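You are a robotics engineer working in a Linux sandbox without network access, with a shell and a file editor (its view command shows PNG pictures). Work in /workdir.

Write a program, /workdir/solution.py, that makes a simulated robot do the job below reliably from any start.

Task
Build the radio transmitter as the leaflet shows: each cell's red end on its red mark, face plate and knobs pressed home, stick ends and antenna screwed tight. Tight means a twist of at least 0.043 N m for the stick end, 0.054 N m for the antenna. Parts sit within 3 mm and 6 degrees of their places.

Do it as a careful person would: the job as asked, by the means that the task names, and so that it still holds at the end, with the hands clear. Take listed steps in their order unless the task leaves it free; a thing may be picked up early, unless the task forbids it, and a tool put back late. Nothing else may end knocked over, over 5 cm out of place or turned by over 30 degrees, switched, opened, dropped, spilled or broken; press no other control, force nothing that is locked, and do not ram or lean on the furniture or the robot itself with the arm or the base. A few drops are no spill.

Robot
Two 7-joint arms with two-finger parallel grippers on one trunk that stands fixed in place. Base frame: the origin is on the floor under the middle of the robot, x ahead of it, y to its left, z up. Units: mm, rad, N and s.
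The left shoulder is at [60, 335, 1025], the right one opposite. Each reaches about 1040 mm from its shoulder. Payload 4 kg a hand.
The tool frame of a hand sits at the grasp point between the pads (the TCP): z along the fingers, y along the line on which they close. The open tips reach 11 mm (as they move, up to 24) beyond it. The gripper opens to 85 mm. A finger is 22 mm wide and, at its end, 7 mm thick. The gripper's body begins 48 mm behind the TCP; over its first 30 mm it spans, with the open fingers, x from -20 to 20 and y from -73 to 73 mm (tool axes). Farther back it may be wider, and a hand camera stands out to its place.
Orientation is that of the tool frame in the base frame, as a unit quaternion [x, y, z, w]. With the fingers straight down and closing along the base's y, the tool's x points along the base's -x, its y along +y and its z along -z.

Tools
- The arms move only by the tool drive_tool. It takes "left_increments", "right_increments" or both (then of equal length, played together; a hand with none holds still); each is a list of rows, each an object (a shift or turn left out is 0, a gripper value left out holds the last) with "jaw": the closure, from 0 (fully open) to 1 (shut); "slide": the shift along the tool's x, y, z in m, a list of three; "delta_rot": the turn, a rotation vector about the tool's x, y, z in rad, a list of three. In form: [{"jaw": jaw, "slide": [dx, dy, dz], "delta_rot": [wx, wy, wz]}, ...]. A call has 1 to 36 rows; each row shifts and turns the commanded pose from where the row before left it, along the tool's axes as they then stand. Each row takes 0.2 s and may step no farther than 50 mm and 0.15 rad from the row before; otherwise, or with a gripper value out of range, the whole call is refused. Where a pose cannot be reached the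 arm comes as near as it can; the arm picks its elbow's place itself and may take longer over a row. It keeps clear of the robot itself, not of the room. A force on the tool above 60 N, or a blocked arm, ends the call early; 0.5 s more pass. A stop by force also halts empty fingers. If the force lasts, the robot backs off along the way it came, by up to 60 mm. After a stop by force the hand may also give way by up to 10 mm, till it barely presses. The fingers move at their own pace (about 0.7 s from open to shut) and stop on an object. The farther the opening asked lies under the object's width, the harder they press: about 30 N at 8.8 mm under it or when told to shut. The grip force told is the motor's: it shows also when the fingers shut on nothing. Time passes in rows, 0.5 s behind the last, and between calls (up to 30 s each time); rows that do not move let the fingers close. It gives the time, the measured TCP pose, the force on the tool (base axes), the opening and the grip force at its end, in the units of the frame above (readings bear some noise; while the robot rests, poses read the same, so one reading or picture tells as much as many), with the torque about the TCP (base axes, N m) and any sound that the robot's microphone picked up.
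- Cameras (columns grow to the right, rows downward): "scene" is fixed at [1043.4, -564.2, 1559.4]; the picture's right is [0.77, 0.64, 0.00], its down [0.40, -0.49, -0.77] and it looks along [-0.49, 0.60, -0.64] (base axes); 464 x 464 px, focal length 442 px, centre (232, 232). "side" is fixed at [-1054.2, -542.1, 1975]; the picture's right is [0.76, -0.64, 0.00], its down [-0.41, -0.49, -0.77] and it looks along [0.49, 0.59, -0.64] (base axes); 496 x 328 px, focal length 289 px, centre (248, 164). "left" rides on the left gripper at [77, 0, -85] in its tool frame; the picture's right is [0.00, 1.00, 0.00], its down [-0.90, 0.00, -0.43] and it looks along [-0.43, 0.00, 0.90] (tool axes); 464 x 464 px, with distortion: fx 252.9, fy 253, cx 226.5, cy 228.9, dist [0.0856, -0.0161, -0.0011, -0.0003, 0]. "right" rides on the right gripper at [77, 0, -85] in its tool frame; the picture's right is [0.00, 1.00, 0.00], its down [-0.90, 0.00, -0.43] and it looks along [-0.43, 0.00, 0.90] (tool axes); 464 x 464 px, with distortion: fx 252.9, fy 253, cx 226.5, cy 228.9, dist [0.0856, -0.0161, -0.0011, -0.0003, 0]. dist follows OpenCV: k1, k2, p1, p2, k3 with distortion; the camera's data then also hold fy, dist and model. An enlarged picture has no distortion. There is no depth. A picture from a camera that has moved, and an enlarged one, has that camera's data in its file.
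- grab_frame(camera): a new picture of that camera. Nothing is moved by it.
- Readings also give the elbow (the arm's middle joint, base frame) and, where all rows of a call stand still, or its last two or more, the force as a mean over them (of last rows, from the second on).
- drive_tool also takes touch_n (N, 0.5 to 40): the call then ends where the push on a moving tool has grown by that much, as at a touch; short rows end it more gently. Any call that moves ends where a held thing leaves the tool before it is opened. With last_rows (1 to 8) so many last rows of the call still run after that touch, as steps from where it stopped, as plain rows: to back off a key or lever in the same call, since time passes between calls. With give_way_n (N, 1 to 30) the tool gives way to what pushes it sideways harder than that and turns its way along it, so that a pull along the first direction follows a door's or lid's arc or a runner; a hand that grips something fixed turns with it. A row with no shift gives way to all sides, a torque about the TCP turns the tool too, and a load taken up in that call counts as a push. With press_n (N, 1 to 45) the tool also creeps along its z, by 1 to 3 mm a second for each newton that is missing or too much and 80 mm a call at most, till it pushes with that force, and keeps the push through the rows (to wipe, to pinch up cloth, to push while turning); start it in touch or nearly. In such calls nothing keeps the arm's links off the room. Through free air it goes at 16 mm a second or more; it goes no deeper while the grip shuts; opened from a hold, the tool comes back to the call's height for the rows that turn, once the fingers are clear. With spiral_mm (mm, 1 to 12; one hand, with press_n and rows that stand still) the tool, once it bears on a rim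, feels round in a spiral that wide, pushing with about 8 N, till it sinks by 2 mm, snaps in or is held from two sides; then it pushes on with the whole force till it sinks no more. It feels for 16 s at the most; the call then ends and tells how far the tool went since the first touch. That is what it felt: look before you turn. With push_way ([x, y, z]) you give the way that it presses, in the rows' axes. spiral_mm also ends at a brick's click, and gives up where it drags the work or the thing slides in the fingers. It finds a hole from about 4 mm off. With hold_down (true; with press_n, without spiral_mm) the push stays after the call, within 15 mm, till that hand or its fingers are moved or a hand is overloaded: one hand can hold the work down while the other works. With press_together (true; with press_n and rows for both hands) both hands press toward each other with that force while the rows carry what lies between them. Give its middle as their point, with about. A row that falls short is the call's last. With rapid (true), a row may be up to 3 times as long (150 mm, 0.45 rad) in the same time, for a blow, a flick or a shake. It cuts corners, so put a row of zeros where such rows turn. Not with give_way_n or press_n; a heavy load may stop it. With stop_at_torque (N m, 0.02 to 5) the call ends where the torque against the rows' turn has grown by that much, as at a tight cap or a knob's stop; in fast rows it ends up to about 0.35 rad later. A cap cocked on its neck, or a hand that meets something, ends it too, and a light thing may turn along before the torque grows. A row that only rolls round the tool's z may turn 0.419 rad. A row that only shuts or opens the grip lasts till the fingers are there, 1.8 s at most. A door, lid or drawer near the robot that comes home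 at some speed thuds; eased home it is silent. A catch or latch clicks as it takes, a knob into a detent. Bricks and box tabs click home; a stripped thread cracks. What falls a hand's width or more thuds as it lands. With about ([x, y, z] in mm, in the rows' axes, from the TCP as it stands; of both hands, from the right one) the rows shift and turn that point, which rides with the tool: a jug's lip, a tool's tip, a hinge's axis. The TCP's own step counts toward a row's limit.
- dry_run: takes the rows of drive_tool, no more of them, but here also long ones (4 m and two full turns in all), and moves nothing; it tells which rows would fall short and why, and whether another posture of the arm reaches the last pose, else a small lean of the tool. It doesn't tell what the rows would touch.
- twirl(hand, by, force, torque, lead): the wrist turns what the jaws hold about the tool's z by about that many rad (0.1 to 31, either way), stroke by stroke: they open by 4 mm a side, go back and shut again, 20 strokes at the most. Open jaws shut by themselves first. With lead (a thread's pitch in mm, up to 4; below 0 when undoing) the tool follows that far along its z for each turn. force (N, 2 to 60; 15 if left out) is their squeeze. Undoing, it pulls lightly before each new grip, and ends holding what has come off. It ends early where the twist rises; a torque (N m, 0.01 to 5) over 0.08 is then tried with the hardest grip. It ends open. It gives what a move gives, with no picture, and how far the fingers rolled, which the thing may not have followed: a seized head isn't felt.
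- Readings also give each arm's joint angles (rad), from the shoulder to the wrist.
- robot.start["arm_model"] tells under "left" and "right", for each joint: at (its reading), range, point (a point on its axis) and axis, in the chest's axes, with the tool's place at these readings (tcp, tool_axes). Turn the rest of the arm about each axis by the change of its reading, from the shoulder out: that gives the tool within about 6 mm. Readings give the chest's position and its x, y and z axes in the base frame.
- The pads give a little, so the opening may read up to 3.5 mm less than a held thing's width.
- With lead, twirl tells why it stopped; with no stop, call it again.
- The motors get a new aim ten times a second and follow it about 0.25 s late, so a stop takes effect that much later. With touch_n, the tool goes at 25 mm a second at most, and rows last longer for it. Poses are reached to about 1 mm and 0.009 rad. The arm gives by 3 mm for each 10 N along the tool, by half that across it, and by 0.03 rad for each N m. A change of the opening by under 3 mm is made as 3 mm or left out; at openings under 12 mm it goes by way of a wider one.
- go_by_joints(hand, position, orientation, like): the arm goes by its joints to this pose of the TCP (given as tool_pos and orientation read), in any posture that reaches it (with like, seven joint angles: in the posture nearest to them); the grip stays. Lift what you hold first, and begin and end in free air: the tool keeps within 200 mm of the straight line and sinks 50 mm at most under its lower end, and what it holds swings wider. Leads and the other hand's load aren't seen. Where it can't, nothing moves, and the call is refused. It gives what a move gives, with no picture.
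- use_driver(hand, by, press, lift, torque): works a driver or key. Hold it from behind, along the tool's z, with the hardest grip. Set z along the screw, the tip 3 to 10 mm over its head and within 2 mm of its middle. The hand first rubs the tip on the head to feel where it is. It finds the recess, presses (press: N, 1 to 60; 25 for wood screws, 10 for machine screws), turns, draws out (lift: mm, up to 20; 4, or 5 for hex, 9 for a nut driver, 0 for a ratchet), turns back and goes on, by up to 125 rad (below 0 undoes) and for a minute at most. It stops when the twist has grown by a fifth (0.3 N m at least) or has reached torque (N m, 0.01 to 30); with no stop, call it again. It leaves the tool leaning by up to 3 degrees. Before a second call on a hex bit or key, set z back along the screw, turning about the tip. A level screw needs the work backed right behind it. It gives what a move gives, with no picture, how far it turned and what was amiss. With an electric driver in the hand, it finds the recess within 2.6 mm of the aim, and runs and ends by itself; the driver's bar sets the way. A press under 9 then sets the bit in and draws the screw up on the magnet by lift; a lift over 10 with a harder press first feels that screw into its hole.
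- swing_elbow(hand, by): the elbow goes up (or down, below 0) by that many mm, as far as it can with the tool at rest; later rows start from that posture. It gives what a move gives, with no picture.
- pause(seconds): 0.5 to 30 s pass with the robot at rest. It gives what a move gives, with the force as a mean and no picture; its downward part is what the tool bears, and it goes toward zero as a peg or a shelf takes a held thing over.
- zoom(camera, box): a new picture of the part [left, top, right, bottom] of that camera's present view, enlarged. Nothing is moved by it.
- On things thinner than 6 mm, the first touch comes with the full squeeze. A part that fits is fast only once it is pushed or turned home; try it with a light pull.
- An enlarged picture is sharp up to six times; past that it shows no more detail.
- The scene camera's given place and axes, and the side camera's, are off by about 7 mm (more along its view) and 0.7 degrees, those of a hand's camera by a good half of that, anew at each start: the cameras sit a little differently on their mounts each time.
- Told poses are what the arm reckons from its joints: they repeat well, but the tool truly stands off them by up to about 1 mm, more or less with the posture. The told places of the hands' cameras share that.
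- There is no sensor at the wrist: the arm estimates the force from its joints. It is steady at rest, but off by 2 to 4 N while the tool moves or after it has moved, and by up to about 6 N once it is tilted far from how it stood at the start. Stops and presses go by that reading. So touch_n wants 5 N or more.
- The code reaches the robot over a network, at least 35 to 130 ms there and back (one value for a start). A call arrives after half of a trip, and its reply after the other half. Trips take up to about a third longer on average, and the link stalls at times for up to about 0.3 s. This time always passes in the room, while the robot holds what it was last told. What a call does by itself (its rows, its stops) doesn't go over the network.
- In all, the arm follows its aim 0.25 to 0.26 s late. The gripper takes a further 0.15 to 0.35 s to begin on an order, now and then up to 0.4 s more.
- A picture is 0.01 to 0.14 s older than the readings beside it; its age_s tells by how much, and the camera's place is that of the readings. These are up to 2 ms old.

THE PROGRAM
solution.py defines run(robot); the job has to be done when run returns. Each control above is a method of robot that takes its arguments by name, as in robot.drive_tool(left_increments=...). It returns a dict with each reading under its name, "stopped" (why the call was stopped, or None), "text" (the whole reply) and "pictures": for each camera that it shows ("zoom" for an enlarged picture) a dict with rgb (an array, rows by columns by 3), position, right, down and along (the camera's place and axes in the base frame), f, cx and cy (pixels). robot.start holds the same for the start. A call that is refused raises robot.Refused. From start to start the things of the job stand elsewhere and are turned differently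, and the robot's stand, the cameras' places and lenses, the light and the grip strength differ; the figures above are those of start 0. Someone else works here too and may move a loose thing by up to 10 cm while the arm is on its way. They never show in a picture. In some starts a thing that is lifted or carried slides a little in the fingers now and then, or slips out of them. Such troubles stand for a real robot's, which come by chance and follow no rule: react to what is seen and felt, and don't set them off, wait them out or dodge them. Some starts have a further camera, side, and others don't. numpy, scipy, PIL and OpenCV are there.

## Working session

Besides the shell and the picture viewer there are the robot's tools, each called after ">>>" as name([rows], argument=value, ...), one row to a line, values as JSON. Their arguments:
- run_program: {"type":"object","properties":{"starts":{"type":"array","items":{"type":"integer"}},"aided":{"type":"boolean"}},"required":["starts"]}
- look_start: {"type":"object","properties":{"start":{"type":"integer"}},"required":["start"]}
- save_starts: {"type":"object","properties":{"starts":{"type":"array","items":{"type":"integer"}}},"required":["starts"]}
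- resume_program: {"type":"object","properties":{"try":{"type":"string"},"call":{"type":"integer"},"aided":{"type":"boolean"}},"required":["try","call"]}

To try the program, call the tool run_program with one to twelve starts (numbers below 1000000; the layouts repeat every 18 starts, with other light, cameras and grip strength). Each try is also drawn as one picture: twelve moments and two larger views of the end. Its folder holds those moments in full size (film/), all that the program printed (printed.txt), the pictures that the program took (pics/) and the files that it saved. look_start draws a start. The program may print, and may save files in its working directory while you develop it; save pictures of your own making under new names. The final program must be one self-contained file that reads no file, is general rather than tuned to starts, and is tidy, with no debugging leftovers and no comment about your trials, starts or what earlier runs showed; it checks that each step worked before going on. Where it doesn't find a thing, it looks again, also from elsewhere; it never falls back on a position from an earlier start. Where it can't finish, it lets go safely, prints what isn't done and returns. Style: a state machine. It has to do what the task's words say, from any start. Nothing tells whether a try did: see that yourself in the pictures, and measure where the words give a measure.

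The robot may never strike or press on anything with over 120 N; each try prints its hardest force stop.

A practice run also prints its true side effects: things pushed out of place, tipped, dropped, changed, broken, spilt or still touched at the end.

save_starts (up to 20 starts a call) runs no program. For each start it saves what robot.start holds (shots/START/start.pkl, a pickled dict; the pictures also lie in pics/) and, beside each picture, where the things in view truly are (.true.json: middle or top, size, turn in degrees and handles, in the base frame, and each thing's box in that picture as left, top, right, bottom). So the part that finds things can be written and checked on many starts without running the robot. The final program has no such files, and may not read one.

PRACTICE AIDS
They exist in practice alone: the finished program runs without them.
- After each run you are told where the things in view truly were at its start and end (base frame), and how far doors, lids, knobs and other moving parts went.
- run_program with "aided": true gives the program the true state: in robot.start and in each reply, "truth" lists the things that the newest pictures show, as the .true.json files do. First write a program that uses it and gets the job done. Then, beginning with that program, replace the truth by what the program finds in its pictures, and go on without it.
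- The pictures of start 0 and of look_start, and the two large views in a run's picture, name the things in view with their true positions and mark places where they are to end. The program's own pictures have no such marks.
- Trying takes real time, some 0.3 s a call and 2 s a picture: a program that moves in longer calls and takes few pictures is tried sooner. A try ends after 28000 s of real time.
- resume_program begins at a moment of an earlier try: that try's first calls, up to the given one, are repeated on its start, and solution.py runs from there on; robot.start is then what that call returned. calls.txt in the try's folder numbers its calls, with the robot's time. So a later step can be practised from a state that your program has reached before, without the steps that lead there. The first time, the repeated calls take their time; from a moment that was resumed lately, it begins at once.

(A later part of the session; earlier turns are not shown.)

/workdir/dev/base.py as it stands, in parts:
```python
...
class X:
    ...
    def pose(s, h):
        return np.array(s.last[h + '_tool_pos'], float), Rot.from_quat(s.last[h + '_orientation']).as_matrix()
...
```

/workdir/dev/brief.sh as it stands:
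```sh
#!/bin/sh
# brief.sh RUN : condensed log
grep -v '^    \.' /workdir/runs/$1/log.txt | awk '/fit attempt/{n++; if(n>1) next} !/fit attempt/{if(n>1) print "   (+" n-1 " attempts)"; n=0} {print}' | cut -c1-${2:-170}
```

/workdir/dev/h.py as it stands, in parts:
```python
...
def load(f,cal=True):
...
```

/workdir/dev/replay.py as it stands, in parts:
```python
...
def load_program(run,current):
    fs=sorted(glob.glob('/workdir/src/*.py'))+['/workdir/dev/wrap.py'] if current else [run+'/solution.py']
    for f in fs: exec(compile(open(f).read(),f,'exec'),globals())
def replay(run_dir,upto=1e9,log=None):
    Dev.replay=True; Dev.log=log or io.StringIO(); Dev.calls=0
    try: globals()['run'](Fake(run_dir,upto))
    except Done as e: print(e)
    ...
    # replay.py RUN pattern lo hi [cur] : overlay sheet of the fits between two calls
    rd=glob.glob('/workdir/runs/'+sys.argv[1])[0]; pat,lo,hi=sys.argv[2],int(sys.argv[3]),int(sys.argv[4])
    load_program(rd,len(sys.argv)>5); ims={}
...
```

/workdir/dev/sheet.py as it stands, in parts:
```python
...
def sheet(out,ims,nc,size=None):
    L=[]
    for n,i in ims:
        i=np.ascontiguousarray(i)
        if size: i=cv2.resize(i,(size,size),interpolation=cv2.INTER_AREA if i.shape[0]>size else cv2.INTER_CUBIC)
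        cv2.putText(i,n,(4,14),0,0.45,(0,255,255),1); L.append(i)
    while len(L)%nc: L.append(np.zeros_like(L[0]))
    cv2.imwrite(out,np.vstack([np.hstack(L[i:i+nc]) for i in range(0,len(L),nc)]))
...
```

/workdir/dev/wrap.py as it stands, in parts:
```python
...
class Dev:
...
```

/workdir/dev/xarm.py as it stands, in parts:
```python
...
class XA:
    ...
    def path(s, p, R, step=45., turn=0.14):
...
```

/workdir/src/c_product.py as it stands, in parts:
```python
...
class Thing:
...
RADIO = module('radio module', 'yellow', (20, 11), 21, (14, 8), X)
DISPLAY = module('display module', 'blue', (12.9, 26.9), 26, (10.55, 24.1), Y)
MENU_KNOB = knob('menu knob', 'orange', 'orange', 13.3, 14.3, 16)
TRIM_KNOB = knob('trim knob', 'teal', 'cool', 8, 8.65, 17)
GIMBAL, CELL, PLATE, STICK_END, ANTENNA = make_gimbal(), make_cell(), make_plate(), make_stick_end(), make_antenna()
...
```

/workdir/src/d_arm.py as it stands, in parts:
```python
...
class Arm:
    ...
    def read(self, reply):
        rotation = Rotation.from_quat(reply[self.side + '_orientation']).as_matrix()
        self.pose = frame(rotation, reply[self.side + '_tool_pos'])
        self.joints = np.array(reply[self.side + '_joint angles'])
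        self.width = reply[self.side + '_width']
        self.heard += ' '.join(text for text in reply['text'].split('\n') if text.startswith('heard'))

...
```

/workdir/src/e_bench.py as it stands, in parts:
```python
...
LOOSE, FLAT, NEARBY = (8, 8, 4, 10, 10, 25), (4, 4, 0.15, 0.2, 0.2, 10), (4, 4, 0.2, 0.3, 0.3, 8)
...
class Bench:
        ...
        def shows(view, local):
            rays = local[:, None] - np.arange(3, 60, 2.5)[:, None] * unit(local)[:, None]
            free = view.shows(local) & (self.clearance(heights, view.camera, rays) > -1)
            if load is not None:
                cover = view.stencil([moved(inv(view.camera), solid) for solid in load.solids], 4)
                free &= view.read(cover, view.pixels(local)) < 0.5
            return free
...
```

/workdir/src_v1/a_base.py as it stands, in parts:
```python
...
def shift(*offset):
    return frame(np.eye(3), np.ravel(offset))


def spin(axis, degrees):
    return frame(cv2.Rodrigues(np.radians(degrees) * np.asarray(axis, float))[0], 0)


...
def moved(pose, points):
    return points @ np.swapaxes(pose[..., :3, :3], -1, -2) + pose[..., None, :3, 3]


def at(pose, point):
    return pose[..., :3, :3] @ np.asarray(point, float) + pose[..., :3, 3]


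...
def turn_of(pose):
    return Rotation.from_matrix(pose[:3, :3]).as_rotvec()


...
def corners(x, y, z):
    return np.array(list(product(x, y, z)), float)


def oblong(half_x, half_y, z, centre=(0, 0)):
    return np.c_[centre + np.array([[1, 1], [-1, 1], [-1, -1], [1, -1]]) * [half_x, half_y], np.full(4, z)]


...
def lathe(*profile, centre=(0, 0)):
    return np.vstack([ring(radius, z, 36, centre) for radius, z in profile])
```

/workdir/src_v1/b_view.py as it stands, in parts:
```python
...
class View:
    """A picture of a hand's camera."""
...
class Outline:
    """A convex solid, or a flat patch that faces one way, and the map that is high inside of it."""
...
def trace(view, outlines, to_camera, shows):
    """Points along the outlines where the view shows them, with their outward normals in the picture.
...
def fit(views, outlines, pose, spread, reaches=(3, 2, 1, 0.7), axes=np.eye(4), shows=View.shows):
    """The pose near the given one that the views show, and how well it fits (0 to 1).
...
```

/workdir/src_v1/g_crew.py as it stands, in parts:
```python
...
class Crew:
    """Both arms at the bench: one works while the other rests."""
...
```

```bash
cd /workdir && for i in 2 3 5 6 8 9 11; do echo "== $i"; dev/brief.sh 022_start$i 150 | grep -n 'ways stick gimbal' | head -8; done; cat dev/sheet.py
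```

```text
== 2
12:   ways stick gimbal 1 0.89 [838.5 -86.2 759.4] y-27.5 t72.8 TRUE d[  8.5  -9.2 -14.6] y131 t16
13:   ways stick gimbal 1 0.54 [486.6 356.7 759.9] y154.8 t70.3 TRUE d[-343.4  433.7  -14.1] y131 t16
20:   ways stick gimbal 1 1.08 [ 707.2 -202.2  777.7] y65.5 t0.2 TRUE d[-0.8 -0.2 -0.3] y155 t0
21:   ways stick gimbal 1 0.62 [830.  -77.8 771.5] y103.9 t107.5 TRUE d[ 0.  -0.8 -2.5] y131 t16
27:   ways stick gimbal 1 0.70 [823.5 -80.2 776.8] y61.1 t83.3 TRUE d[-6.5 -3.2  2.8] y131 t16
28:   ways stick gimbal 1 0.88 [512.5   7.6 773.2] y134.4 t91.6 TRUE d[-195.5  209.6   -4.8] y155 t0
29:   ways stick gimbal 1 0.46 [600.4 -12.  777.7] y14.5 t85.2 TRUE d[-107.6  190.    -0.3] y155 t0
30:   ways stick gimbal 1 0.39 [628.6 -74.8 826.2] y7.8 t34.9 TRUE d[-79.4 127.2  48.2] y155 t0
== 3
12:   ways stick gimbal 1 0.69 [ 787.  -115.6  778.4] y36.0 t0.0 TRUE d[-5.   3.4  0.4] y35 t0
13:   ways stick gimbal 1 0.61 [484.6 357.1 754. ] y178.2 t71.6 TRUE d[-350.4  355.1  -19. ] y49 t14
19:   ways stick gimbal 1 1.03 [ 791.5 -121.6  778.4] y34.7 t0.1 TRUE d[-0.5 -2.6  0.4] y35 t0
25:   ways stick gimbal 1 0.32 [ 572.2 -291.1  766.4] y51.3 t0.0 TRUE d[-219.8 -172.1  -11.6] y35 t0
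26:   ways stick gimbal 1 0.38 [629.8 -76.6 825.4] y9.0 t33.0 TRUE d[-162.2   42.4   47.4] y35 t0
27:   ways stick gimbal 1 0.44 [768.7 -28.2 793.7] y0.5 t118.1 TRUE d[-66.3 -30.2  20.7] y49 t14
28:   ways stick gimbal 1 0.53 [ 792.4 -219.7  773.4] y-79.4 t90.0 TRUE d[   0.4 -100.7   -4.6] y35 t0
29:   ways stick gimbal 1 0.31 [ 827.8 -335.1  766.4] y11.7 t0.0 TRUE d[  35.8 -216.1  -11.6] y35 t0
== 5
8:   ways stick gimbal 1 0.73 [493.3  39.2 761. ] y-148.1 t90.0 TRUE d[ -3.7  -8.8 -11. ] y95 t21
13:   ways stick gimbal 1 0.41 [ 693.2 -128.1  773. ] y-140.3 t90.0 TRUE d[-112.8   49.9   -5. ] y4 t0
14:   ways stick gimbal 1 0.64 [489.6 347.9 768.2] y-138.3 t70.8 TRUE d[ -7.4 299.9  -3.8] y95 t21
19:   ways stick gimbal 1 0.99 [ 804.3 -179.2  778. ] y4.2 t0.0 TRUE d[-1.7 -1.2  0. ] y4 t0
43:   ways stick gimbal 2 0.37 [494.5  39.3 761. ] y-123.4 t90.0 TRUE d[ -2.5  -8.7 -11. ] y95 t21
44:   ways stick gimbal 2 0.45 [494.5  50.1 761. ] y-84.8 t90.0 TRUE d[ -2.5   2.1 -11. ] y95 t21
50:   ways stick gimbal 1 0.50 [492.9  42.8 761. ] y113.5 t90.0 TRUE d[ -4.1  -5.2 -11. ] y95 t21
56:   ways stick gimbal 1 0.59 [486.2 354.3 758.2] y176.3 t71.2 TRUE d[-10.8 306.3 -13.8] y95 t21
== 6
11:   ways stick gimbal 1 1.08 [ 579.2 -106.9  777. ] y-10.2 t0.1 TRUE d[-0.8 -1.9 -1. ] y80 t0
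12:   ways stick gimbal 1 0.55 [490.  350.  769.5] y127.7 t71.0 TRUE d[-90.  455.   -8.5] y80 t0
17:   ways stick gimbal 1 1.00 [ 834.5 -153.9  769.7] y22.6 t76.9 TRUE d[-0.5 -1.9 -2.3] y2 t18
18:   ways stick gimbal 1 0.46 [ 728.3 -296.8  760. ] y-175.0 t90.0 TRUE d[-106.7 -144.8  -12. ] y2 t18
25:   ways stick gimbal 1 1.00 [ 836.4 -153.4  768. ] y-17.6 t80.8 TRUE d[ 1.4 -1.4 -4. ] y2 t18
26:   ways stick gimbal 1 0.42 [611.1 -24.7 776. ] y-39.4 t90.0 TRUE d[31.1 80.3 -2. ] y80 t0
27:   ways stick gimbal 1 0.50 [610.9 -23.4 776. ] y71.4 t90.0 TRUE d[30.9 81.6 -2. ] y80 t0
28:   ways stick gimbal 1 0.57 [671.  -15.9 782. ] y1.9 t90.0 TRUE d[91.  89.1  4. ] y80 t0
== 8
8:   ways stick gimbal 1 0.51 [544.6  46.6 772.8] y-11.5 t90.0 TRUE d[-285.4   68.6   -1.2] y137 t16
14:   ways stick gimbal 1 0.53 [845.  -30.3 760.8] y-121.0 t90.0 TRUE d[ 15.   -8.3 -13.2] y137 t16
15:   ways stick gimbal 1 0.58 [486.6 352.8 759.8] y-154.5 t71.2 TRUE d[-343.4  374.8  -14.2] y137 t16
20:   ways stick gimbal 1 1.06 [ 710.5 -211.6  777.7] y14.4 t0.1 TRUE d[ 0.5  0.4 -0.3] y-76 t0
21:   ways stick gimbal 1 0.55 [834.  -22.  770.9] y-46.7 t101.5 TRUE d[ 4.  -0.  -3.1] y137 t16
22:   ways stick gimbal 1 0.48 [ 737.9 -298.8  760.8] y-120.8 t90.0 TRUE d[ 27.9 -86.8 -17.2] y-76 t0
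28:   ways stick gimbal 1 0.51 [837.3 -14.  764. ] y-26.4 t97.8 TRUE d[  7.3   8.  -10. ] y137 t16
29:   ways stick gimbal 1 0.75 [592.9 -24.8 784.8] y-166.5 t90.0 TRUE d[-117.1  187.2    6.8] y-76 t0
== 9
8:   ways stick gimbal 1 0.57 [842.5  11.7 760.7] y60.7 t90.0 TRUE d[ 10.5 -21.3 -12.3] y-143 t16
14:   ways stick gimbal 1 0.59 [835.8  31.6 765.7] y37.9 t0.0 TRUE d[ 3.8 -1.4 -7.3] y-143 t16
15:   ways stick gimbal 1 0.62 [487.4 357.5 762.5] y151.8 t69.8 TRUE d[-344.6  324.5  -10.5] y-143 t16
22:   ways stick gimbal 1 1.10 [ 751.6 -159.2  777.7] y0.6 t0.0 TRUE d[-0.4  0.8 -0.3] y1 t0
23:   ways stick gimbal 1 0.83 [830.9  33.3 771.9] y22.5 t83.8 TRUE d[-1.1  0.3 -1.1] y-143 t16
29:   ways stick gimbal 1 0.94 [831.   32.4 772.2] y68.4 t72.8 TRUE d[-1.  -0.6 -0.8] y-143 t16
30:   ways stick gimbal 1 0.45 [592.1 -20.  779.3] y-178.4 t102.9 TRUE d[-159.9  140.     1.3] y1 t0
31:   ways stick gimbal 1 0.51 [631.4 -20.9 776.7] y90.4 t90.0 TRUE d[-120.6  139.1   -1.3] y1 t0
== 11
8:   ways stick gimbal 1 0.74 [845.9  52.8 760.8] y103.3 t90.0 TRUE d[  6.9  -7.2 -11.2] y16 t19
15:   ways stick gimbal 1 0.46 [ 694.9 -144.8  772.8] y37.2 t90.0 TRUE d[-70.1  25.2  -5.2] y-94 t0
16:   ways stick gimbal 1 0.74 [831.3  62.2 776.5] y-70.8 t86.9 TRUE d[-7.7  2.2  4.5] y16 t19
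23:   ways stick gimbal 1 0.86 [ 761.1 -166.2  782.8] y72.7 t99.8 TRUE d[-3.9  3.8  4.8] y-94 t0
24:   ways stick gimbal 1 0.93 [843.7  63.9 763. ] y23.5 t76.5 TRUE d[ 4.7  3.9 -9. ] y16 t19
28:   ways stick gimbal 1 0.68 [855.5  70.8 760.8] y-126.9 t90.0 TRUE d[ 16.5  10.8 -11.2] y16 t19
29:   ways stick gimbal 1 0.26 [ 573.7 -291.8  765.8] y40.2 t0.0 TRUE d[-191.3 -121.8  -12.2] y-94 t0
30:   ways stick gimbal 1 0.30 [627.5 -59.6 809.2] y3.0 t16.9 TRUE d[-137.5  110.4   31.2] y-94 t0
import sys,pickle,cv2,numpy as np,re
def sheet(out,ims,nc,size=None):
    L=[]
    for n,i in ims:
        i=np.ascontiguousarray(i)
        if size: i=cv2.resize(i,(size,size),interpolation=cv2.INTER_AREA if i.shape[0]>size else cv2.INTER_CUBIC)
        cv2.putText(i,n,(4,14),0,0.45,(0,255,255),1); L.append(i)
    while len(L)%nc: L.append(np.zeros_like(L[0]))
    cv2.imwrite(out,np.vstack([np.hstack(L[i:i+nc]) for i in range(0,len(L),nc)]))
if __name__=='__main__':
    out,nc,size,pat=sys.argv[1],int(sys.argv[2]),int(sys.argv[3]),sys.argv[4]
    ims=[]
    for f in sys.argv[5:]:
        d=pickle.load(open(f,'rb'))
        ims+=[(f.split('/')[-2][9:]+' '+k,v['rgb'][:,:,::-1]) for k,v in d.items() if re.search(pat,k) and k not in('things','start')]
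    print(len(ims),ims[0][1].shape); sheet(out,ims,nc,size)
```

```bash
cd /workdir && nproc && free -g | head -2 && cat > dev/harvest.py <<'E'
import sys,os
exec(open('/workdir/dev/replay.py').read().split("if __name__")[0])
rd=glob.glob('/workdir/runs/'+sys.argv[1])[0]
load_program(rd,False)
out=[]
def pv(v): return dict(rgb=v.rgb.astype(np.uint8),f=v.f,centre=v.centre,tool=v.tool,width=v.width,mount=v.arm.mount,balance=v.arm.balance,side=v.arm.side)
def pb(b): return dict(case=b.case,board=b.board,things=[(t.kind.name,t.pose.copy(),t.fitted) for t in b.things])
_r=Bench.recognise
def rec(s,views,kind,point,floor):
    r=_r(s,views,kind,point,floor)
    out.append(dict(what='rec',call=Dev.calls,views=[pv(v) for v in views],kind=kind.name,point=point,bench=pb(s),truth=list(Dev.truth),res=[(sc,t.pose) for sc,t in r]))
    return r
Bench.recognise=rec
_o=Crew.overview
def ov(s,spot):
    v=_o(s,spot); out.append(dict(what='ov',call=Dev.calls,views=[pv(v)],spot=spot,bench=pb(s.bench),truth=list(Dev.truth))); return v
Crew.overview=ov
try: replay(rd,int(sys.argv[2]) if len(sys.argv)>2 else 1e9)
except BaseException as e: print('end',repr(e)[:100])
os.makedirs('/workdir/bench',exist_ok=True)
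pickle.dump(out,open('/workdir/bench/'+os.path.basename(rd)+'.pkl','wb')); print(rd,len(out))
E
export OMP_NUM_THREADS=1 OPENBLAS_NUM_THREADS=1; time (ls runs | grep -E '^(020|022)_' | xargs -P $(nproc) -I{} timeout 550 python dev/harvest.py {} 330)
```

```text
2
               total        used        free      shared  buff/cache   available
Mem:               3           0           3           0           0           3
diverged at 331: drive_tool vs drive_tool
/workdir/runs/020_start0 32
end TypeError('<lambda>() takes 3 positional arguments but 4 were given')
/workdir/runs/022_start1 20
end TypeError('<lambda>() takes 3 positional arguments but 4 were given')
/workdir/runs/022_start10 25
pick: the radio module is not where it was
pick: the stick gimbal is not where it was
diverged at 331: drive_tool vs drive_tool
/workdir/runs/022_start11 220
carry: the cell has slid too far in the fingers
plan: there is no way to take hold of the cell
end TypeError('<lambda>() takes 3 positional arguments but 4 were given')
/workdir/runs/022_start12 23
end TypeError('<lambda>() takes 3 positional arguments but 4 were given')
/workdir/runs/022_start2 38
end TypeError('<lambda>() takes 3 positional arguments but 4 were given')
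/workdir/runs/022_start3 32
end TypeError('<lambda>() takes 3 positional arguments but 4 were given')
/workdir/runs/022_start4 30
inspect: the stick gimbal is not where it was
end TypeError('<lambda>() takes 3 positional arguments but 4 were given')
/workdir/runs/022_start5 43
carry: the stick gimbal has slid too far in the fingers
insert: the left arm stopped in row 4 (left hand): the held thing left the tool; the commanded pose is now the measured one
inspect: the stick gimbal is not where it was
end TypeError('<lambda>() takes 3 positional arguments but 4 were given')
/workdir/runs/022_start6 63
end TypeError('<lambda>() takes 3 positional arguments but 4 were given')
/workdir/runs/022_start7 20
end TypeError('<lambda>() takes 3 positional arguments but 4 were given')
/workdir/runs/022_start8 43
end TypeError('<lambda>() takes 3 positional arguments but 4 were given')
/workdir/runs/022_start9 37
real	7m55.405s
user	7m49.960s
sys	0m2.814s
```

```bash
cd /workdir && cat > dev/bm.py <<'E'
exec(open('/workdir/dev/h.py').read().split('class FA')[0])
KN=dict(radio=RADIO,display=DISPLAY,menu=MENU_KNOB,trim=TRIM_KNOB,gimbal=GIMBAL,cell=CELL,end=STICK_END,antenna=ANTENNA,plate=PLATE)
BYNAME={k.name:k for k in KN.values()}
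class FA: pass
def mkview(p):
    v=View.__new__(View); a=FA(); a.mount,a.balance,a.side=p['mount'],p['balance'],p['side']
    v.arm,v.width,v.tool,v.rgb,v.f,v.centre,v.maps,v.hands=a,p['width'],p['tool'],p['rgb'].astype(np.float32),p['f'],p['centre'],{},{}
    return v
def mkbench(p):
    b=Bench(p['board']); b.case=p['case']; b.things=[Thing(BYNAME[n],q,f) for n,q,f in p['things']]; return b
def records(pat='*'):
    for f in sorted(glob.glob('/workdir/bench/%s.pkl'%pat)):
        for r in pickle.load(open(f,'rb')):
            r['run']=os.path.basename(f)[:-4]; yield r
def nearest(r,kind,point):
    c=[t for t in r['truth'] if kind.name in t['name']]
    return min(c,key=lambda t:norm(np.array(t['centre'])[:2]-point[:2])) if c else None
def show(v,outlines=(),pose=None,shows=None,k=1.5):
    im=cv2.resize(np.ascontiguousarray((255*(v.rgb/255)**0.7).astype(np.uint8)[:,:,::-1]),None,fx=k,fy=k,interpolation=cv2.INTER_CUBIC)
    if outlines:
        for _,P,px,n in trace(v,outlines,inv(v.camera)@pose,shows or View.shows):
            for p in px: cv2.circle(im,tuple(((p+0.5)*k*16-8).astype(int).tolist()),18,(0,255,255),-1,cv2.LINE_AA,4)
    return im
E
cat > dev/t16.py <<'E'
exec(open('/workdir/dev/bm.py').read())
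ims=[]
for r in records():
    if r['what']=='rec' and r['kind']=='stick gimbal':
        t=nearest(r,GIMBAL,r['point'])
        if t and norm(np.array(t['centre'])[:2]-r['point'][:2])<30 and t['tilt']>5:
            for p in r['views']: ims.append(('%s %d'%(r['run'][4:],r['call']),show(mkview(p))))
print(len(ims)); sheet('/workdir/v/a.png',ims[:30],6,260)
E
python dev/t16.py
```

```text
54
```

View /workdir/v/a.png

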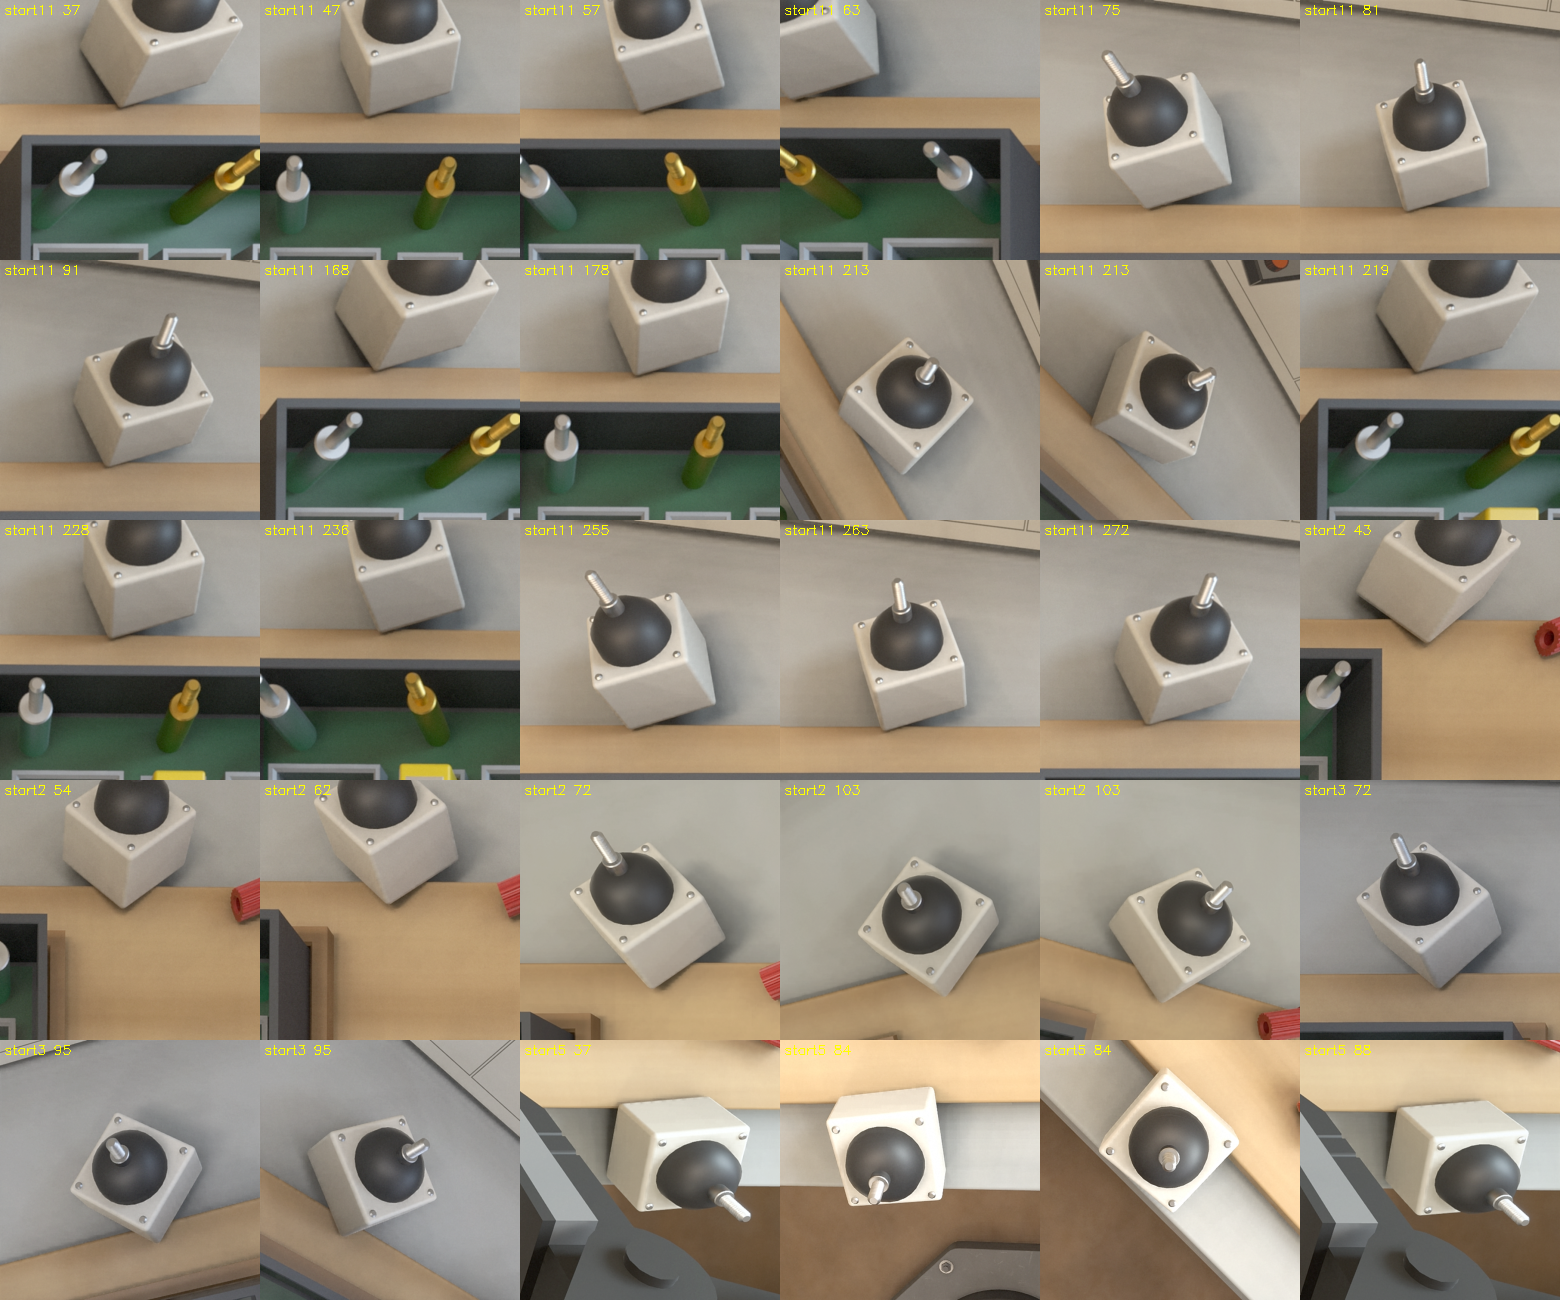

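```bash
cd /workdir && cat > dev/t17.py <<'E'
exec(open('/workdir/dev/bm.py').read())
def true_pose(t):
    c=np.array(t['centre'],float); R=spin(Y,t['tilt']*(1 if c[0]>650 else -1))@spin(Z,t['yaw'])
    return shift(c)@R@shift(-GIMBAL.middle)
if __name__=='__main__':
  ims=[]
  for r in records():
    if r['what']=='rec' and r['kind']=='stick gimbal':
        t=nearest(r,GIMBAL,r['point'])
        if t and norm(np.array(t['centre'])[:2]-r['point'][:2])<30:
            vs=[mkview(p) for p in r['views']]; P=true_pose(t)
            if vs[0].shows(moved(inv(vs[0].camera)@P,GIMBAL.skin)).mean()<0.95: continue
            P2,s=fit(vs,GIMBAL.outlines,P,LOOSE)
            per=[fit(vs,[o],P2,[1e-3]*6,(0.7,))[1] for o in GIMBAL.outlines]
            print(r['run'],r['call'],len(vs),t['tilt'],'%.2f'%s,np.array(per),at(P2,GIMBAL.middle)-t['centre'],np.degrees(turn_of(P2@inv(P))))
            if t['tilt']>5: ims.append(('%s %d %.2f'%(r['run'][4:],r['call'],s),show(vs[0],GIMBAL.outlines,P2)))
  print(len(ims)); sheet('/workdir/v/a.png',ims[::2][:12],4,390)
E
python dev/t17.py
```

```text
020_start0 42 1 0 0.91 [0.95 0.84 0.88 0.35] [-0.57 -0.01 -1.34] [ 0.11  0.22 -0.54]
020_start0 51 1 0 0.91 [0.95 0.81 0.84 0.72] [-0.92  1.24  0.9 ] [ 0.54  0.37 -0.06]
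022_start1 43 1 0 0.91 [0.97 0.81 0.73 0.79] [ 0.21  0.13 -0.98] [ 0.47  0.07 -0.39]
022_start1 52 1 0 0.85 [0.97 0.81 0.62 0.53] [ 0.41  0.09 -1.25] [ 0.13 -0.13 -0.23]
022_start10 41 1 0 0.97 [0.96 0.95 0.88 0.79] [-0.21 -1.1  -0.47] [ 0.36 -0.26  0.43]
022_start10 52 1 0 0.90 [1.   0.84 0.92 0.53] [-1.2  -1.57  1.58] [0.22 0.35 0.41]
022_start11 56 1 0 0.89 [0.95 0.81 0.76 0.61] [-0.62  1.1   0.78] [0.2  0.05 0.06]
022_start11 75 1 19 0.60 [0.79 0.46 0.35 0.52] [ 0.05 -1.76  0.26] [-6.1  -2.06 -0.05]
022_start11 81 1 19 0.68 [0.93 0.53 0.33 0.47] [ 0.65 -1.42 -1.34] [-5.24 -1.54  1.06]
022_start11 91 1 19 0.67 [0.59 0.71 0.73 0.41] [-1.13  1.04 -0.09] [-3.62 -0.32  3.14]
022_start11 186 1 0 0.90 [0.95 0.81 0.84 0.61] [-0.25  0.81  0.8 ] [ 0.2   0.2  -0.06]
022_start11 213 2 19 0.89 [0.95 0.83 0.86 0.48] [ 0.58 -1.4  -0.11] [-5.3  -0.32  0.83]
022_start11 235 1 0 0.90 [0.95 0.8  0.84 0.72] [-0.12  1.    0.97] [ 0.06  0.15 -0.18]
022_start11 255 1 19 0.62 [0.82 0.47 0.35 0.52] [ 0.39 -1.78  0.16] [-5.74 -2.03  0.18]
022_start11 263 1 19 0.67 [0.9  0.51 0.33 0.47] [ 0.53 -1.59 -1.2 ] [-5.18 -1.6   1.06]
022_start11 272 1 19 0.68 [0.57 0.74 0.64 0.41] [-1.26  0.95 -0.37] [-3.63 -0.3   2.99]
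022_start12 36 1 0 0.90 [0.97 0.81 0.88 0.69] [0.37 0.26 0.22] [ 0.3  -0.24 -0.53]
022_start12 50 1 0 0.88 [0.95 0.8  0.88 0.53] [0.49 0.02 0.11] [-0.01  0.28 -0.16]
022_start2 53 1 0 0.93 [0.96 0.84 0.92 0.71] [-0.56 -0.58 -0.93] [0.59 0.25 0.44]
022_start2 72 1 16 0.68 [0.91 0.51 0.48 0.42] [-0.39 -0.44 -0.88] [1.75 0.65 1.71]
022_start2 103 2 16 0.93 [0.96 0.88 0.87 0.66] [-0.23 -0.37 -0.95] [0.47 1.19 1.52]
022_start3 52 1 0 0.89 [0.97 0.84 0.92 0.59] [-0.84 -2.39  0.93] [ 0.03  0.51 -0.3 ]
022_start3 72 1 14 0.73 [0.9  0.64 0.52 0.33] [ 0.16 -0.52 -0.25] [-0.4   0.   -1.14]
022_start3 95 2 14 0.94 [0.96 0.89 0.84 0.71] [-0.07 -0.46 -0.3 ] [-0.61  0.96 -1.22]
022_start4 43 1 0 0.93 [1.   0.81 0.88 1.  ] [-1.96  0.39  0.17] [ 0.6  -0.03  0.06]
022_start4 50 1 0 0.93 [0.97 0.85 0.84 0.78] [-2.26  0.19  1.17] [ 0.51  0.15 -0.17]
022_start5 37 1 21 0.70 [0.81 0.45 0.61 0.8 ] [-0.62  0.34  1.33] [1.24 0.75 0.46]
022_start5 52 1 0 0.86 [0.95 0.81 0.69 0.6 ] [-2.51 -0.63  1.09] [0.18 0.45 0.07]
022_start5 84 2 21 0.93 [0.86 0.96 0.85 0.79] [ 0.03 -0.46 -0.17] [ 1.78 -0.05  0.77]
022_start5 88 1 21 0.66 [0.81 0.42 0.57 0.8 ] [-0.37  0.72  1.92] [1.64 0.66 0.31]
022_start5 102 1 21 0.88 [0.92 0.81 0.9  0.71] [ 0.15 -1.08  1.06] [ 1.03 -0.2   0.35]
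022_start6 42 1 0 0.93 [0.99 0.79 0.83 1.  ] [-0.76 -1.02  0.06] [ 0.13  0.35 -0.28]
022_start6 69 1 18 0.57 [0.74 0.55 0.43 0.29] [-1.57  1.32 -2.65] [-0.25  4.93  2.07]
022_start6 114 2 18 0.98 [0.96 0.99 0.91 0.83] [-2.12  1.46 -2.63] [-0.64  1.29  0.18]
022_start6 171 2 11 0.99 [0.99 1.   0.89 0.78] [ 0.22 -0.58 -1.21] [ 11.4  -10.9   -1.53]
022_start6 209 1 11 0.98 [0.96 1.   0.96 0.  ] [-1.89  1.28 -2.8 ] [ 11.12 -10.26  -1.03]
022_start6 213 2 11 0.87 [0.98 1.   0.91 0.84] [-1.72  1.4  -2.65] [10.76 -9.44 -0.96]
022_start7 49 1 0 0.91 [0.96 0.8  0.84 0.83] [-0.27  0.24  1.91] [ 0.27  0.06 -0.2 ]
022_start8 53 1 0 0.92 [0.99 0.82 0.92 0.76] [ 0.63  0.15 -0.52] [0.17 0.63 0.3 ]
022_start8 84 1 16 0.77 [0.86 0.74 0.68 0.35] [-1.75 -0.86  1.37] [0.57 1.2  1.4 ]
022_start9 55 1 0 0.94 [1.   0.88 0.8  0.75] [-0.9   1.19  0.6 ] [ 0.24  0.4  -0.49]
022_start9 77 1 16 0.68 [0.9  0.56 0.48 0.39] [-0.72 -0.8   0.53] [ 0.88 -0.24 -1.18]
022_start9 102 2 16 0.97 [0.98 0.97 0.87 0.65] [-0.46 -0.59 -0.46] [-0.65  0.06 -1.38]
23
```

View /workdir/v/a.png

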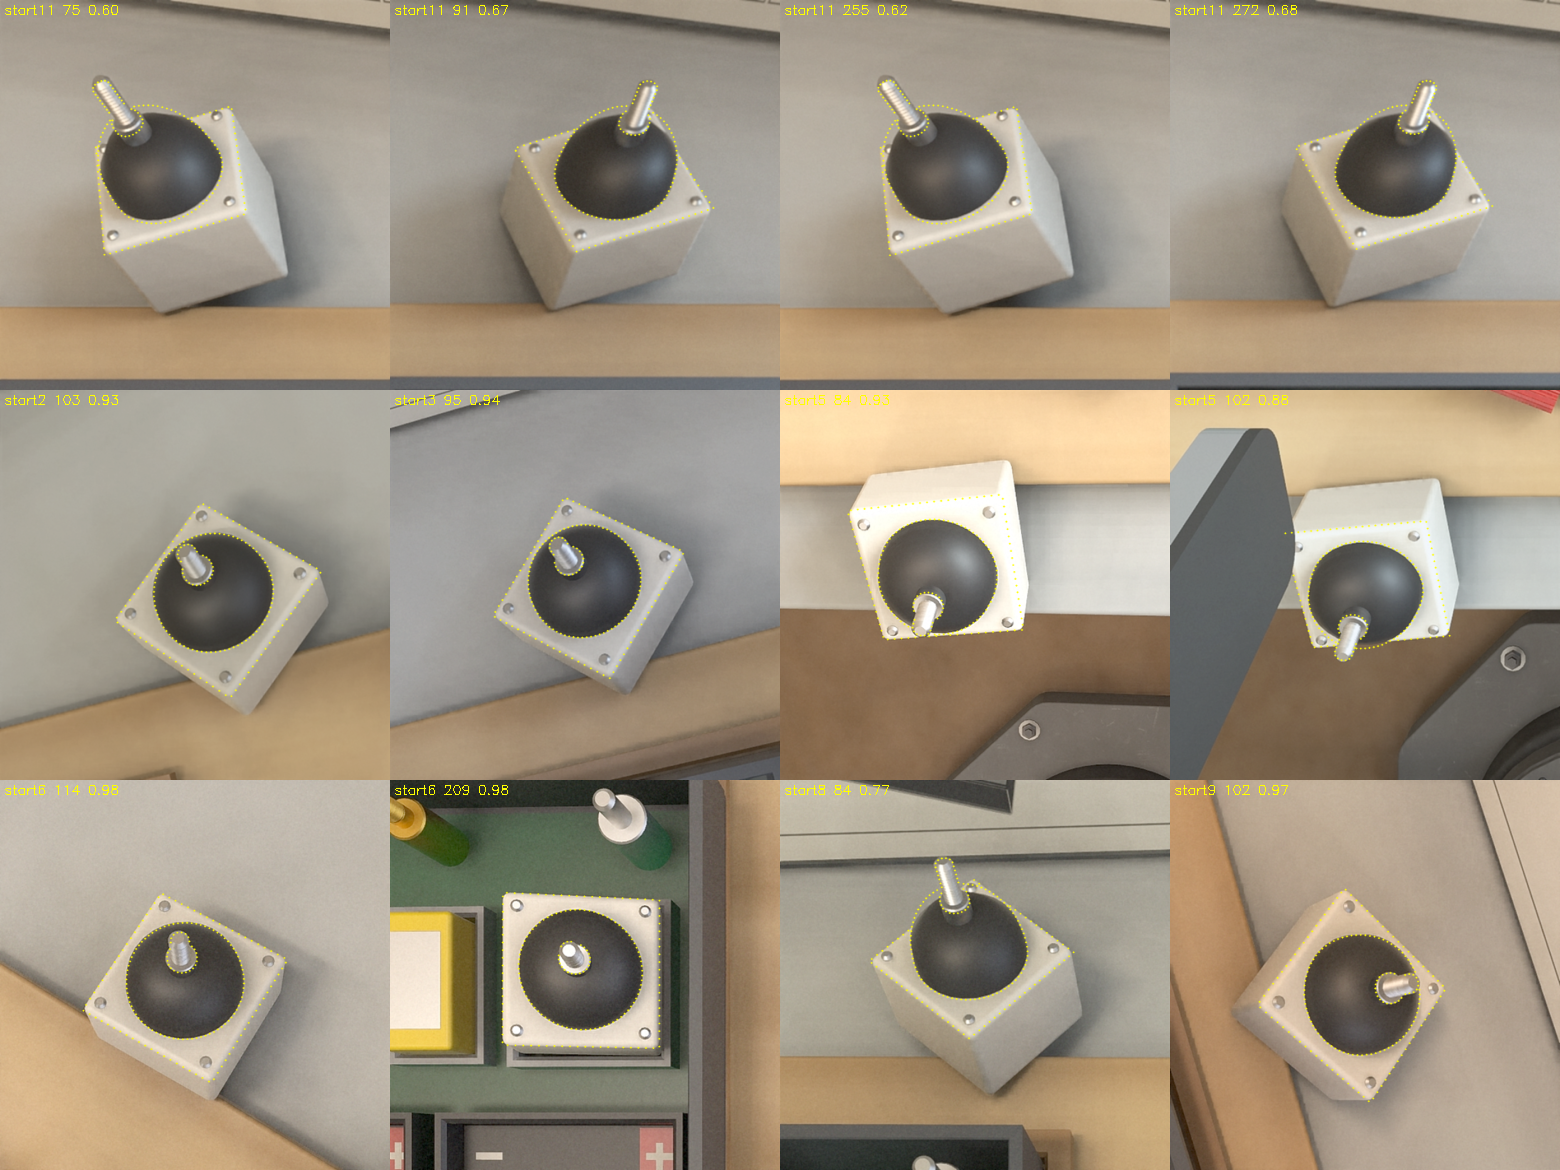

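```bash
cd /workdir && cat > dev/t18.py <<'E'
exec(open('/workdir/dev/t17.py').read().split("if __name__")[0])
S=[]
for r in records():
    if r['what']=='rec' and r['kind']=='stick gimbal':
        t=nearest(r,GIMBAL,r['point'])
        if t and norm(np.array(t['centre'])[:2]-r['point'][:2])<30 and t['tilt']!=11:
            vs=[mkview(p) for p in r['views']]; P=true_pose(t)
            if vs[0].shows(moved(inv(vs[0].camera)@P,GIMBAL.skin)).mean()<0.95: continue
            if r['run']=='022_start11' and r['call']>220: continue
            S.append((r['run'],vs,fit(vs,GIMBAL.outlines,P,LOOSE)[0],t))
def model(a=16.3,c=13,z0=26,sil=True,half=21,bev=1.1):
    zs=np.r_[25,z0+c*np.sin(np.radians(np.arange(0,81,10)))]
    dome=lathe(*[(a*np.sqrt(1-((z-z0)/c)**2),z) for z in zs])
    body=corners((-half,half),(-half,half),(0,25)); m=body.mean(0)
    bv=np.vstack([body-bev*np.sign(body-m)*(1-ax) for ax in (X,Y,Z)])
    o=[Outline(oblong(20.85,20.85,24.5),'either',Z),Outline(dome,'dark'),Outline(lathe((3.85,41.3),(3.85,42.8)),'pale'),Outline(lathe((2.3,43),(2.3,52)),'pale',keep=lambda p:p[:,2]>46)]
    return ([Outline(bv,'either',keep=lambda p:p[:,2]<23,rough=0.4)] if sil else [])+o
def ev(**k):
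    O=model(**k); R=[]
    for n,vs,P,t in S:
        P2,s=fit(vs,O,P,LOOSE,(2,1,0.7))
        R.append([s,t['tilt']>5 and len(vs)==1,*[fit(vs,[o],P2,[1e-3]*6,(0.7,))[1] for o in O],*(at(P2,GIMBAL.middle)-t['centre'])])
    R=np.array(R); print(k,'all',R.mean(0),'obl',R[R[:,1]>0].mean(0)[:-3],'min %.2f'%R[:,0].min(),flush=True)
if __name__=='__main__':
    for c in (11,12,13,14):
        for z0 in (25,26,27): ev(c=c,z0=z0)
E
python dev/t18.py
```

```text
{'c': 11, 'z0': 25} all [ 0.79  0.31  0.94  0.84  0.63  0.8   0.6  -0.47 -0.13 -0.05] obl [0.69 1.   0.92 0.64 0.61 0.68 0.45] min 0.56
{'c': 11, 'z0': 26} all [ 0.81  0.31  0.93  0.86  0.66  0.8   0.61 -0.54 -0.08  0.23] obl [0.71 1.   0.9  0.65 0.67 0.68 0.47] min 0.65
{'c': 11, 'z0': 27} all [ 0.88  0.31  0.91  0.91  0.84  0.74  0.62 -0.64  0.23  0.75] obl [0.84 1.   0.84 0.8  0.89 0.57 0.49] min 0.71
{'c': 12, 'z0': 25} all [ 0.79  0.31  0.94  0.84  0.63  0.8   0.6  -0.48 -0.11  0.05] obl [0.69 1.   0.9  0.62 0.63 0.66 0.46] min 0.60
{'c': 12, 'z0': 26} all [ 0.82  0.31  0.93  0.84  0.72  0.8   0.61 -0.56 -0.1   0.27] obl [0.76 1.   0.88 0.62 0.81 0.67 0.49] min 0.71
{'c': 12, 'z0': 27} all [ 0.91  0.31  0.9   0.92  0.93  0.74  0.62 -0.69  0.14  0.5 ] obl [0.83 1.   0.81 0.84 0.87 0.51 0.5 ] min 0.73
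{'c': 13, 'z0': 25} all [ 0.8   0.31  0.93  0.83  0.66  0.8   0.6  -0.54 -0.15  0.25] obl [0.71 1.   0.9  0.59 0.72 0.67 0.47] min 0.66
{'c': 13, 'z0': 26} all [ 0.86  0.31  0.93  0.85  0.82  0.8   0.6  -0.57 -0.01  0.3 ] obl [0.8  1.   0.87 0.67 0.87 0.68 0.46] min 0.68
{'c': 13, 'z0': 27} all [ 0.9   0.31  0.93  0.93  0.89  0.69  0.62 -0.49 -0.13 -0.37] obl [0.78 1.   0.88 0.84 0.72 0.49 0.5 ] min 0.64
{'c': 14, 'z0': 25} all [ 0.81  0.31  0.93  0.83  0.69  0.79  0.61 -0.51 -0.07  0.2 ] obl [0.74 1.   0.88 0.61 0.78 0.66 0.47] min 0.62
{'c': 14, 'z0': 26} all [ 0.89  0.31  0.93  0.89  0.9   0.77  0.62 -0.57 -0.06 -0.01] obl [0.78 1.   0.88 0.78 0.75 0.55 0.52] min 0.69
{'c': 14, 'z0': 27} all [ 0.88  0.31  0.94  0.93  0.83  0.65  0.62 -0.25 -0.32 -0.99] obl [0.77 1.   0.92 0.84 0.67 0.49 0.53] min 0.67
```

```bash
cd /workdir && cat > dev/t19.py <<'E'
exec(open('/workdir/dev/t18.py').read().split("def model")[0])
S=[s for s in S if s[3]['tilt']>5]+[s for s in S if s[3]['tilt']<5][::2]
def model(a=16.3,c=11.5,z0=27.5,half=21,bev=1.1,fh=20.85,fz=24.5,cr=3.85,c0=41.3,c1=42.8,sr=2.3,s1=52):
    zs=np.r_[25,z0+c*np.sin(np.radians(np.arange(0,81,10)))]
    dome=lathe(*[(a*np.sqrt(1-((z-z0)/c)**2),z) for z in zs])
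    body=corners((-half,half),(-half,half),(0,25)); m=body.mean(0)
    bv=np.vstack([body-bev*np.sign(body-m)*(1-ax) for ax in (X,Y,Z)])
    return [Outline(bv,'either',keep=lambda p:p[:,2]<23,rough=0.3),Outline(oblong(fh,fh,fz),'either',Z),Outline(dome,'dark'),Outline(lathe((cr,c0),(cr,c1)),'pale'),Outline(lathe((sr,43),(sr,s1)),'pale',keep=lambda p:p[:,2]>46)]
def ev(**k):
    O=model(**k); R=[]
    for n,vs,P,t in S:
        P2,s=fit(vs,O,P,LOOSE,(2,1,0.7))
        R.append([s,*(at(P2,GIMBAL.middle)-t['centre'])])
    R=np.array(R); return R[:,0].mean(),R[:,0].min(),R[:,1:].mean(0)
p=dict(a=16.3,c=11.5,z0=27.5,half=21,bev=1.1,fh=20.85,fz=24.5,cr=3.85,c0=41.3,c1=42.8,sr=2.3,s1=52)
st=dict(a=.15,c=.4,z0=.4,half=.2,bev=.3,fh=.15,fz=.3,cr=.2,c0=.5,c1=.5,sr=.15,s1=.6)
best=ev(**p); print(best)
for it in range(3):
    for k in p:
        for d in (1,-1):
            q=dict(p); q[k]+=d*st[k]; e=ev(**q)
            if e[0]>best[0]+0.0005: best,p=e,q; break
    print(best,{k:round(v,2) for k,v in p.items()},flush=True)
E
time python dev/t19.py
```

```text
(np.float64(0.9020864592655684), np.float64(0.7239819004524887), array([-0.42,  0.  , -0.73]))
(np.float64(0.9417205779671122), np.float64(0.8778280542986425), array([-0.49, -0.07, -0.07])) {'a': 16.3, 'c': 11.1, 'z0': 27.5, 'half': 20.8, 'bev': 1.4, 'fh': 20.85, 'fz': 24.2, 'cr': 3.65, 'c0': 41.8, 'c1': 42.8, 'sr': 2.3, 's1': 51.4}
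(np.float64(0.9505336063425057), np.float64(0.8986175115207373), array([-0.62,  0.02,  0.37])) {'a': 16.3, 'c': 10.7, 'z0': 27.5, 'half': 20.8, 'bev': 1.7, 'fh': 20.85, 'fz': 24.2, 'cr': 3.85, 'c0': 42.3, 'c1': 42.3, 'sr': 2.3, 's1': 50.8}
(np.float64(0.9505336063425057), np.float64(0.8986175115207373), array([-0.62,  0.02,  0.37])) {'a': 16.3, 'c': 10.7, 'z0': 27.5, 'half': 20.8, 'bev': 1.7, 'fh': 20.85, 'fz': 24.2, 'cr': 3.85, 'c0': 42.3, 'c1': 42.3, 'sr': 2.3, 's1': 50.8}
real	0m25.328s
user	0m25.019s
sys	0m0.212s
```

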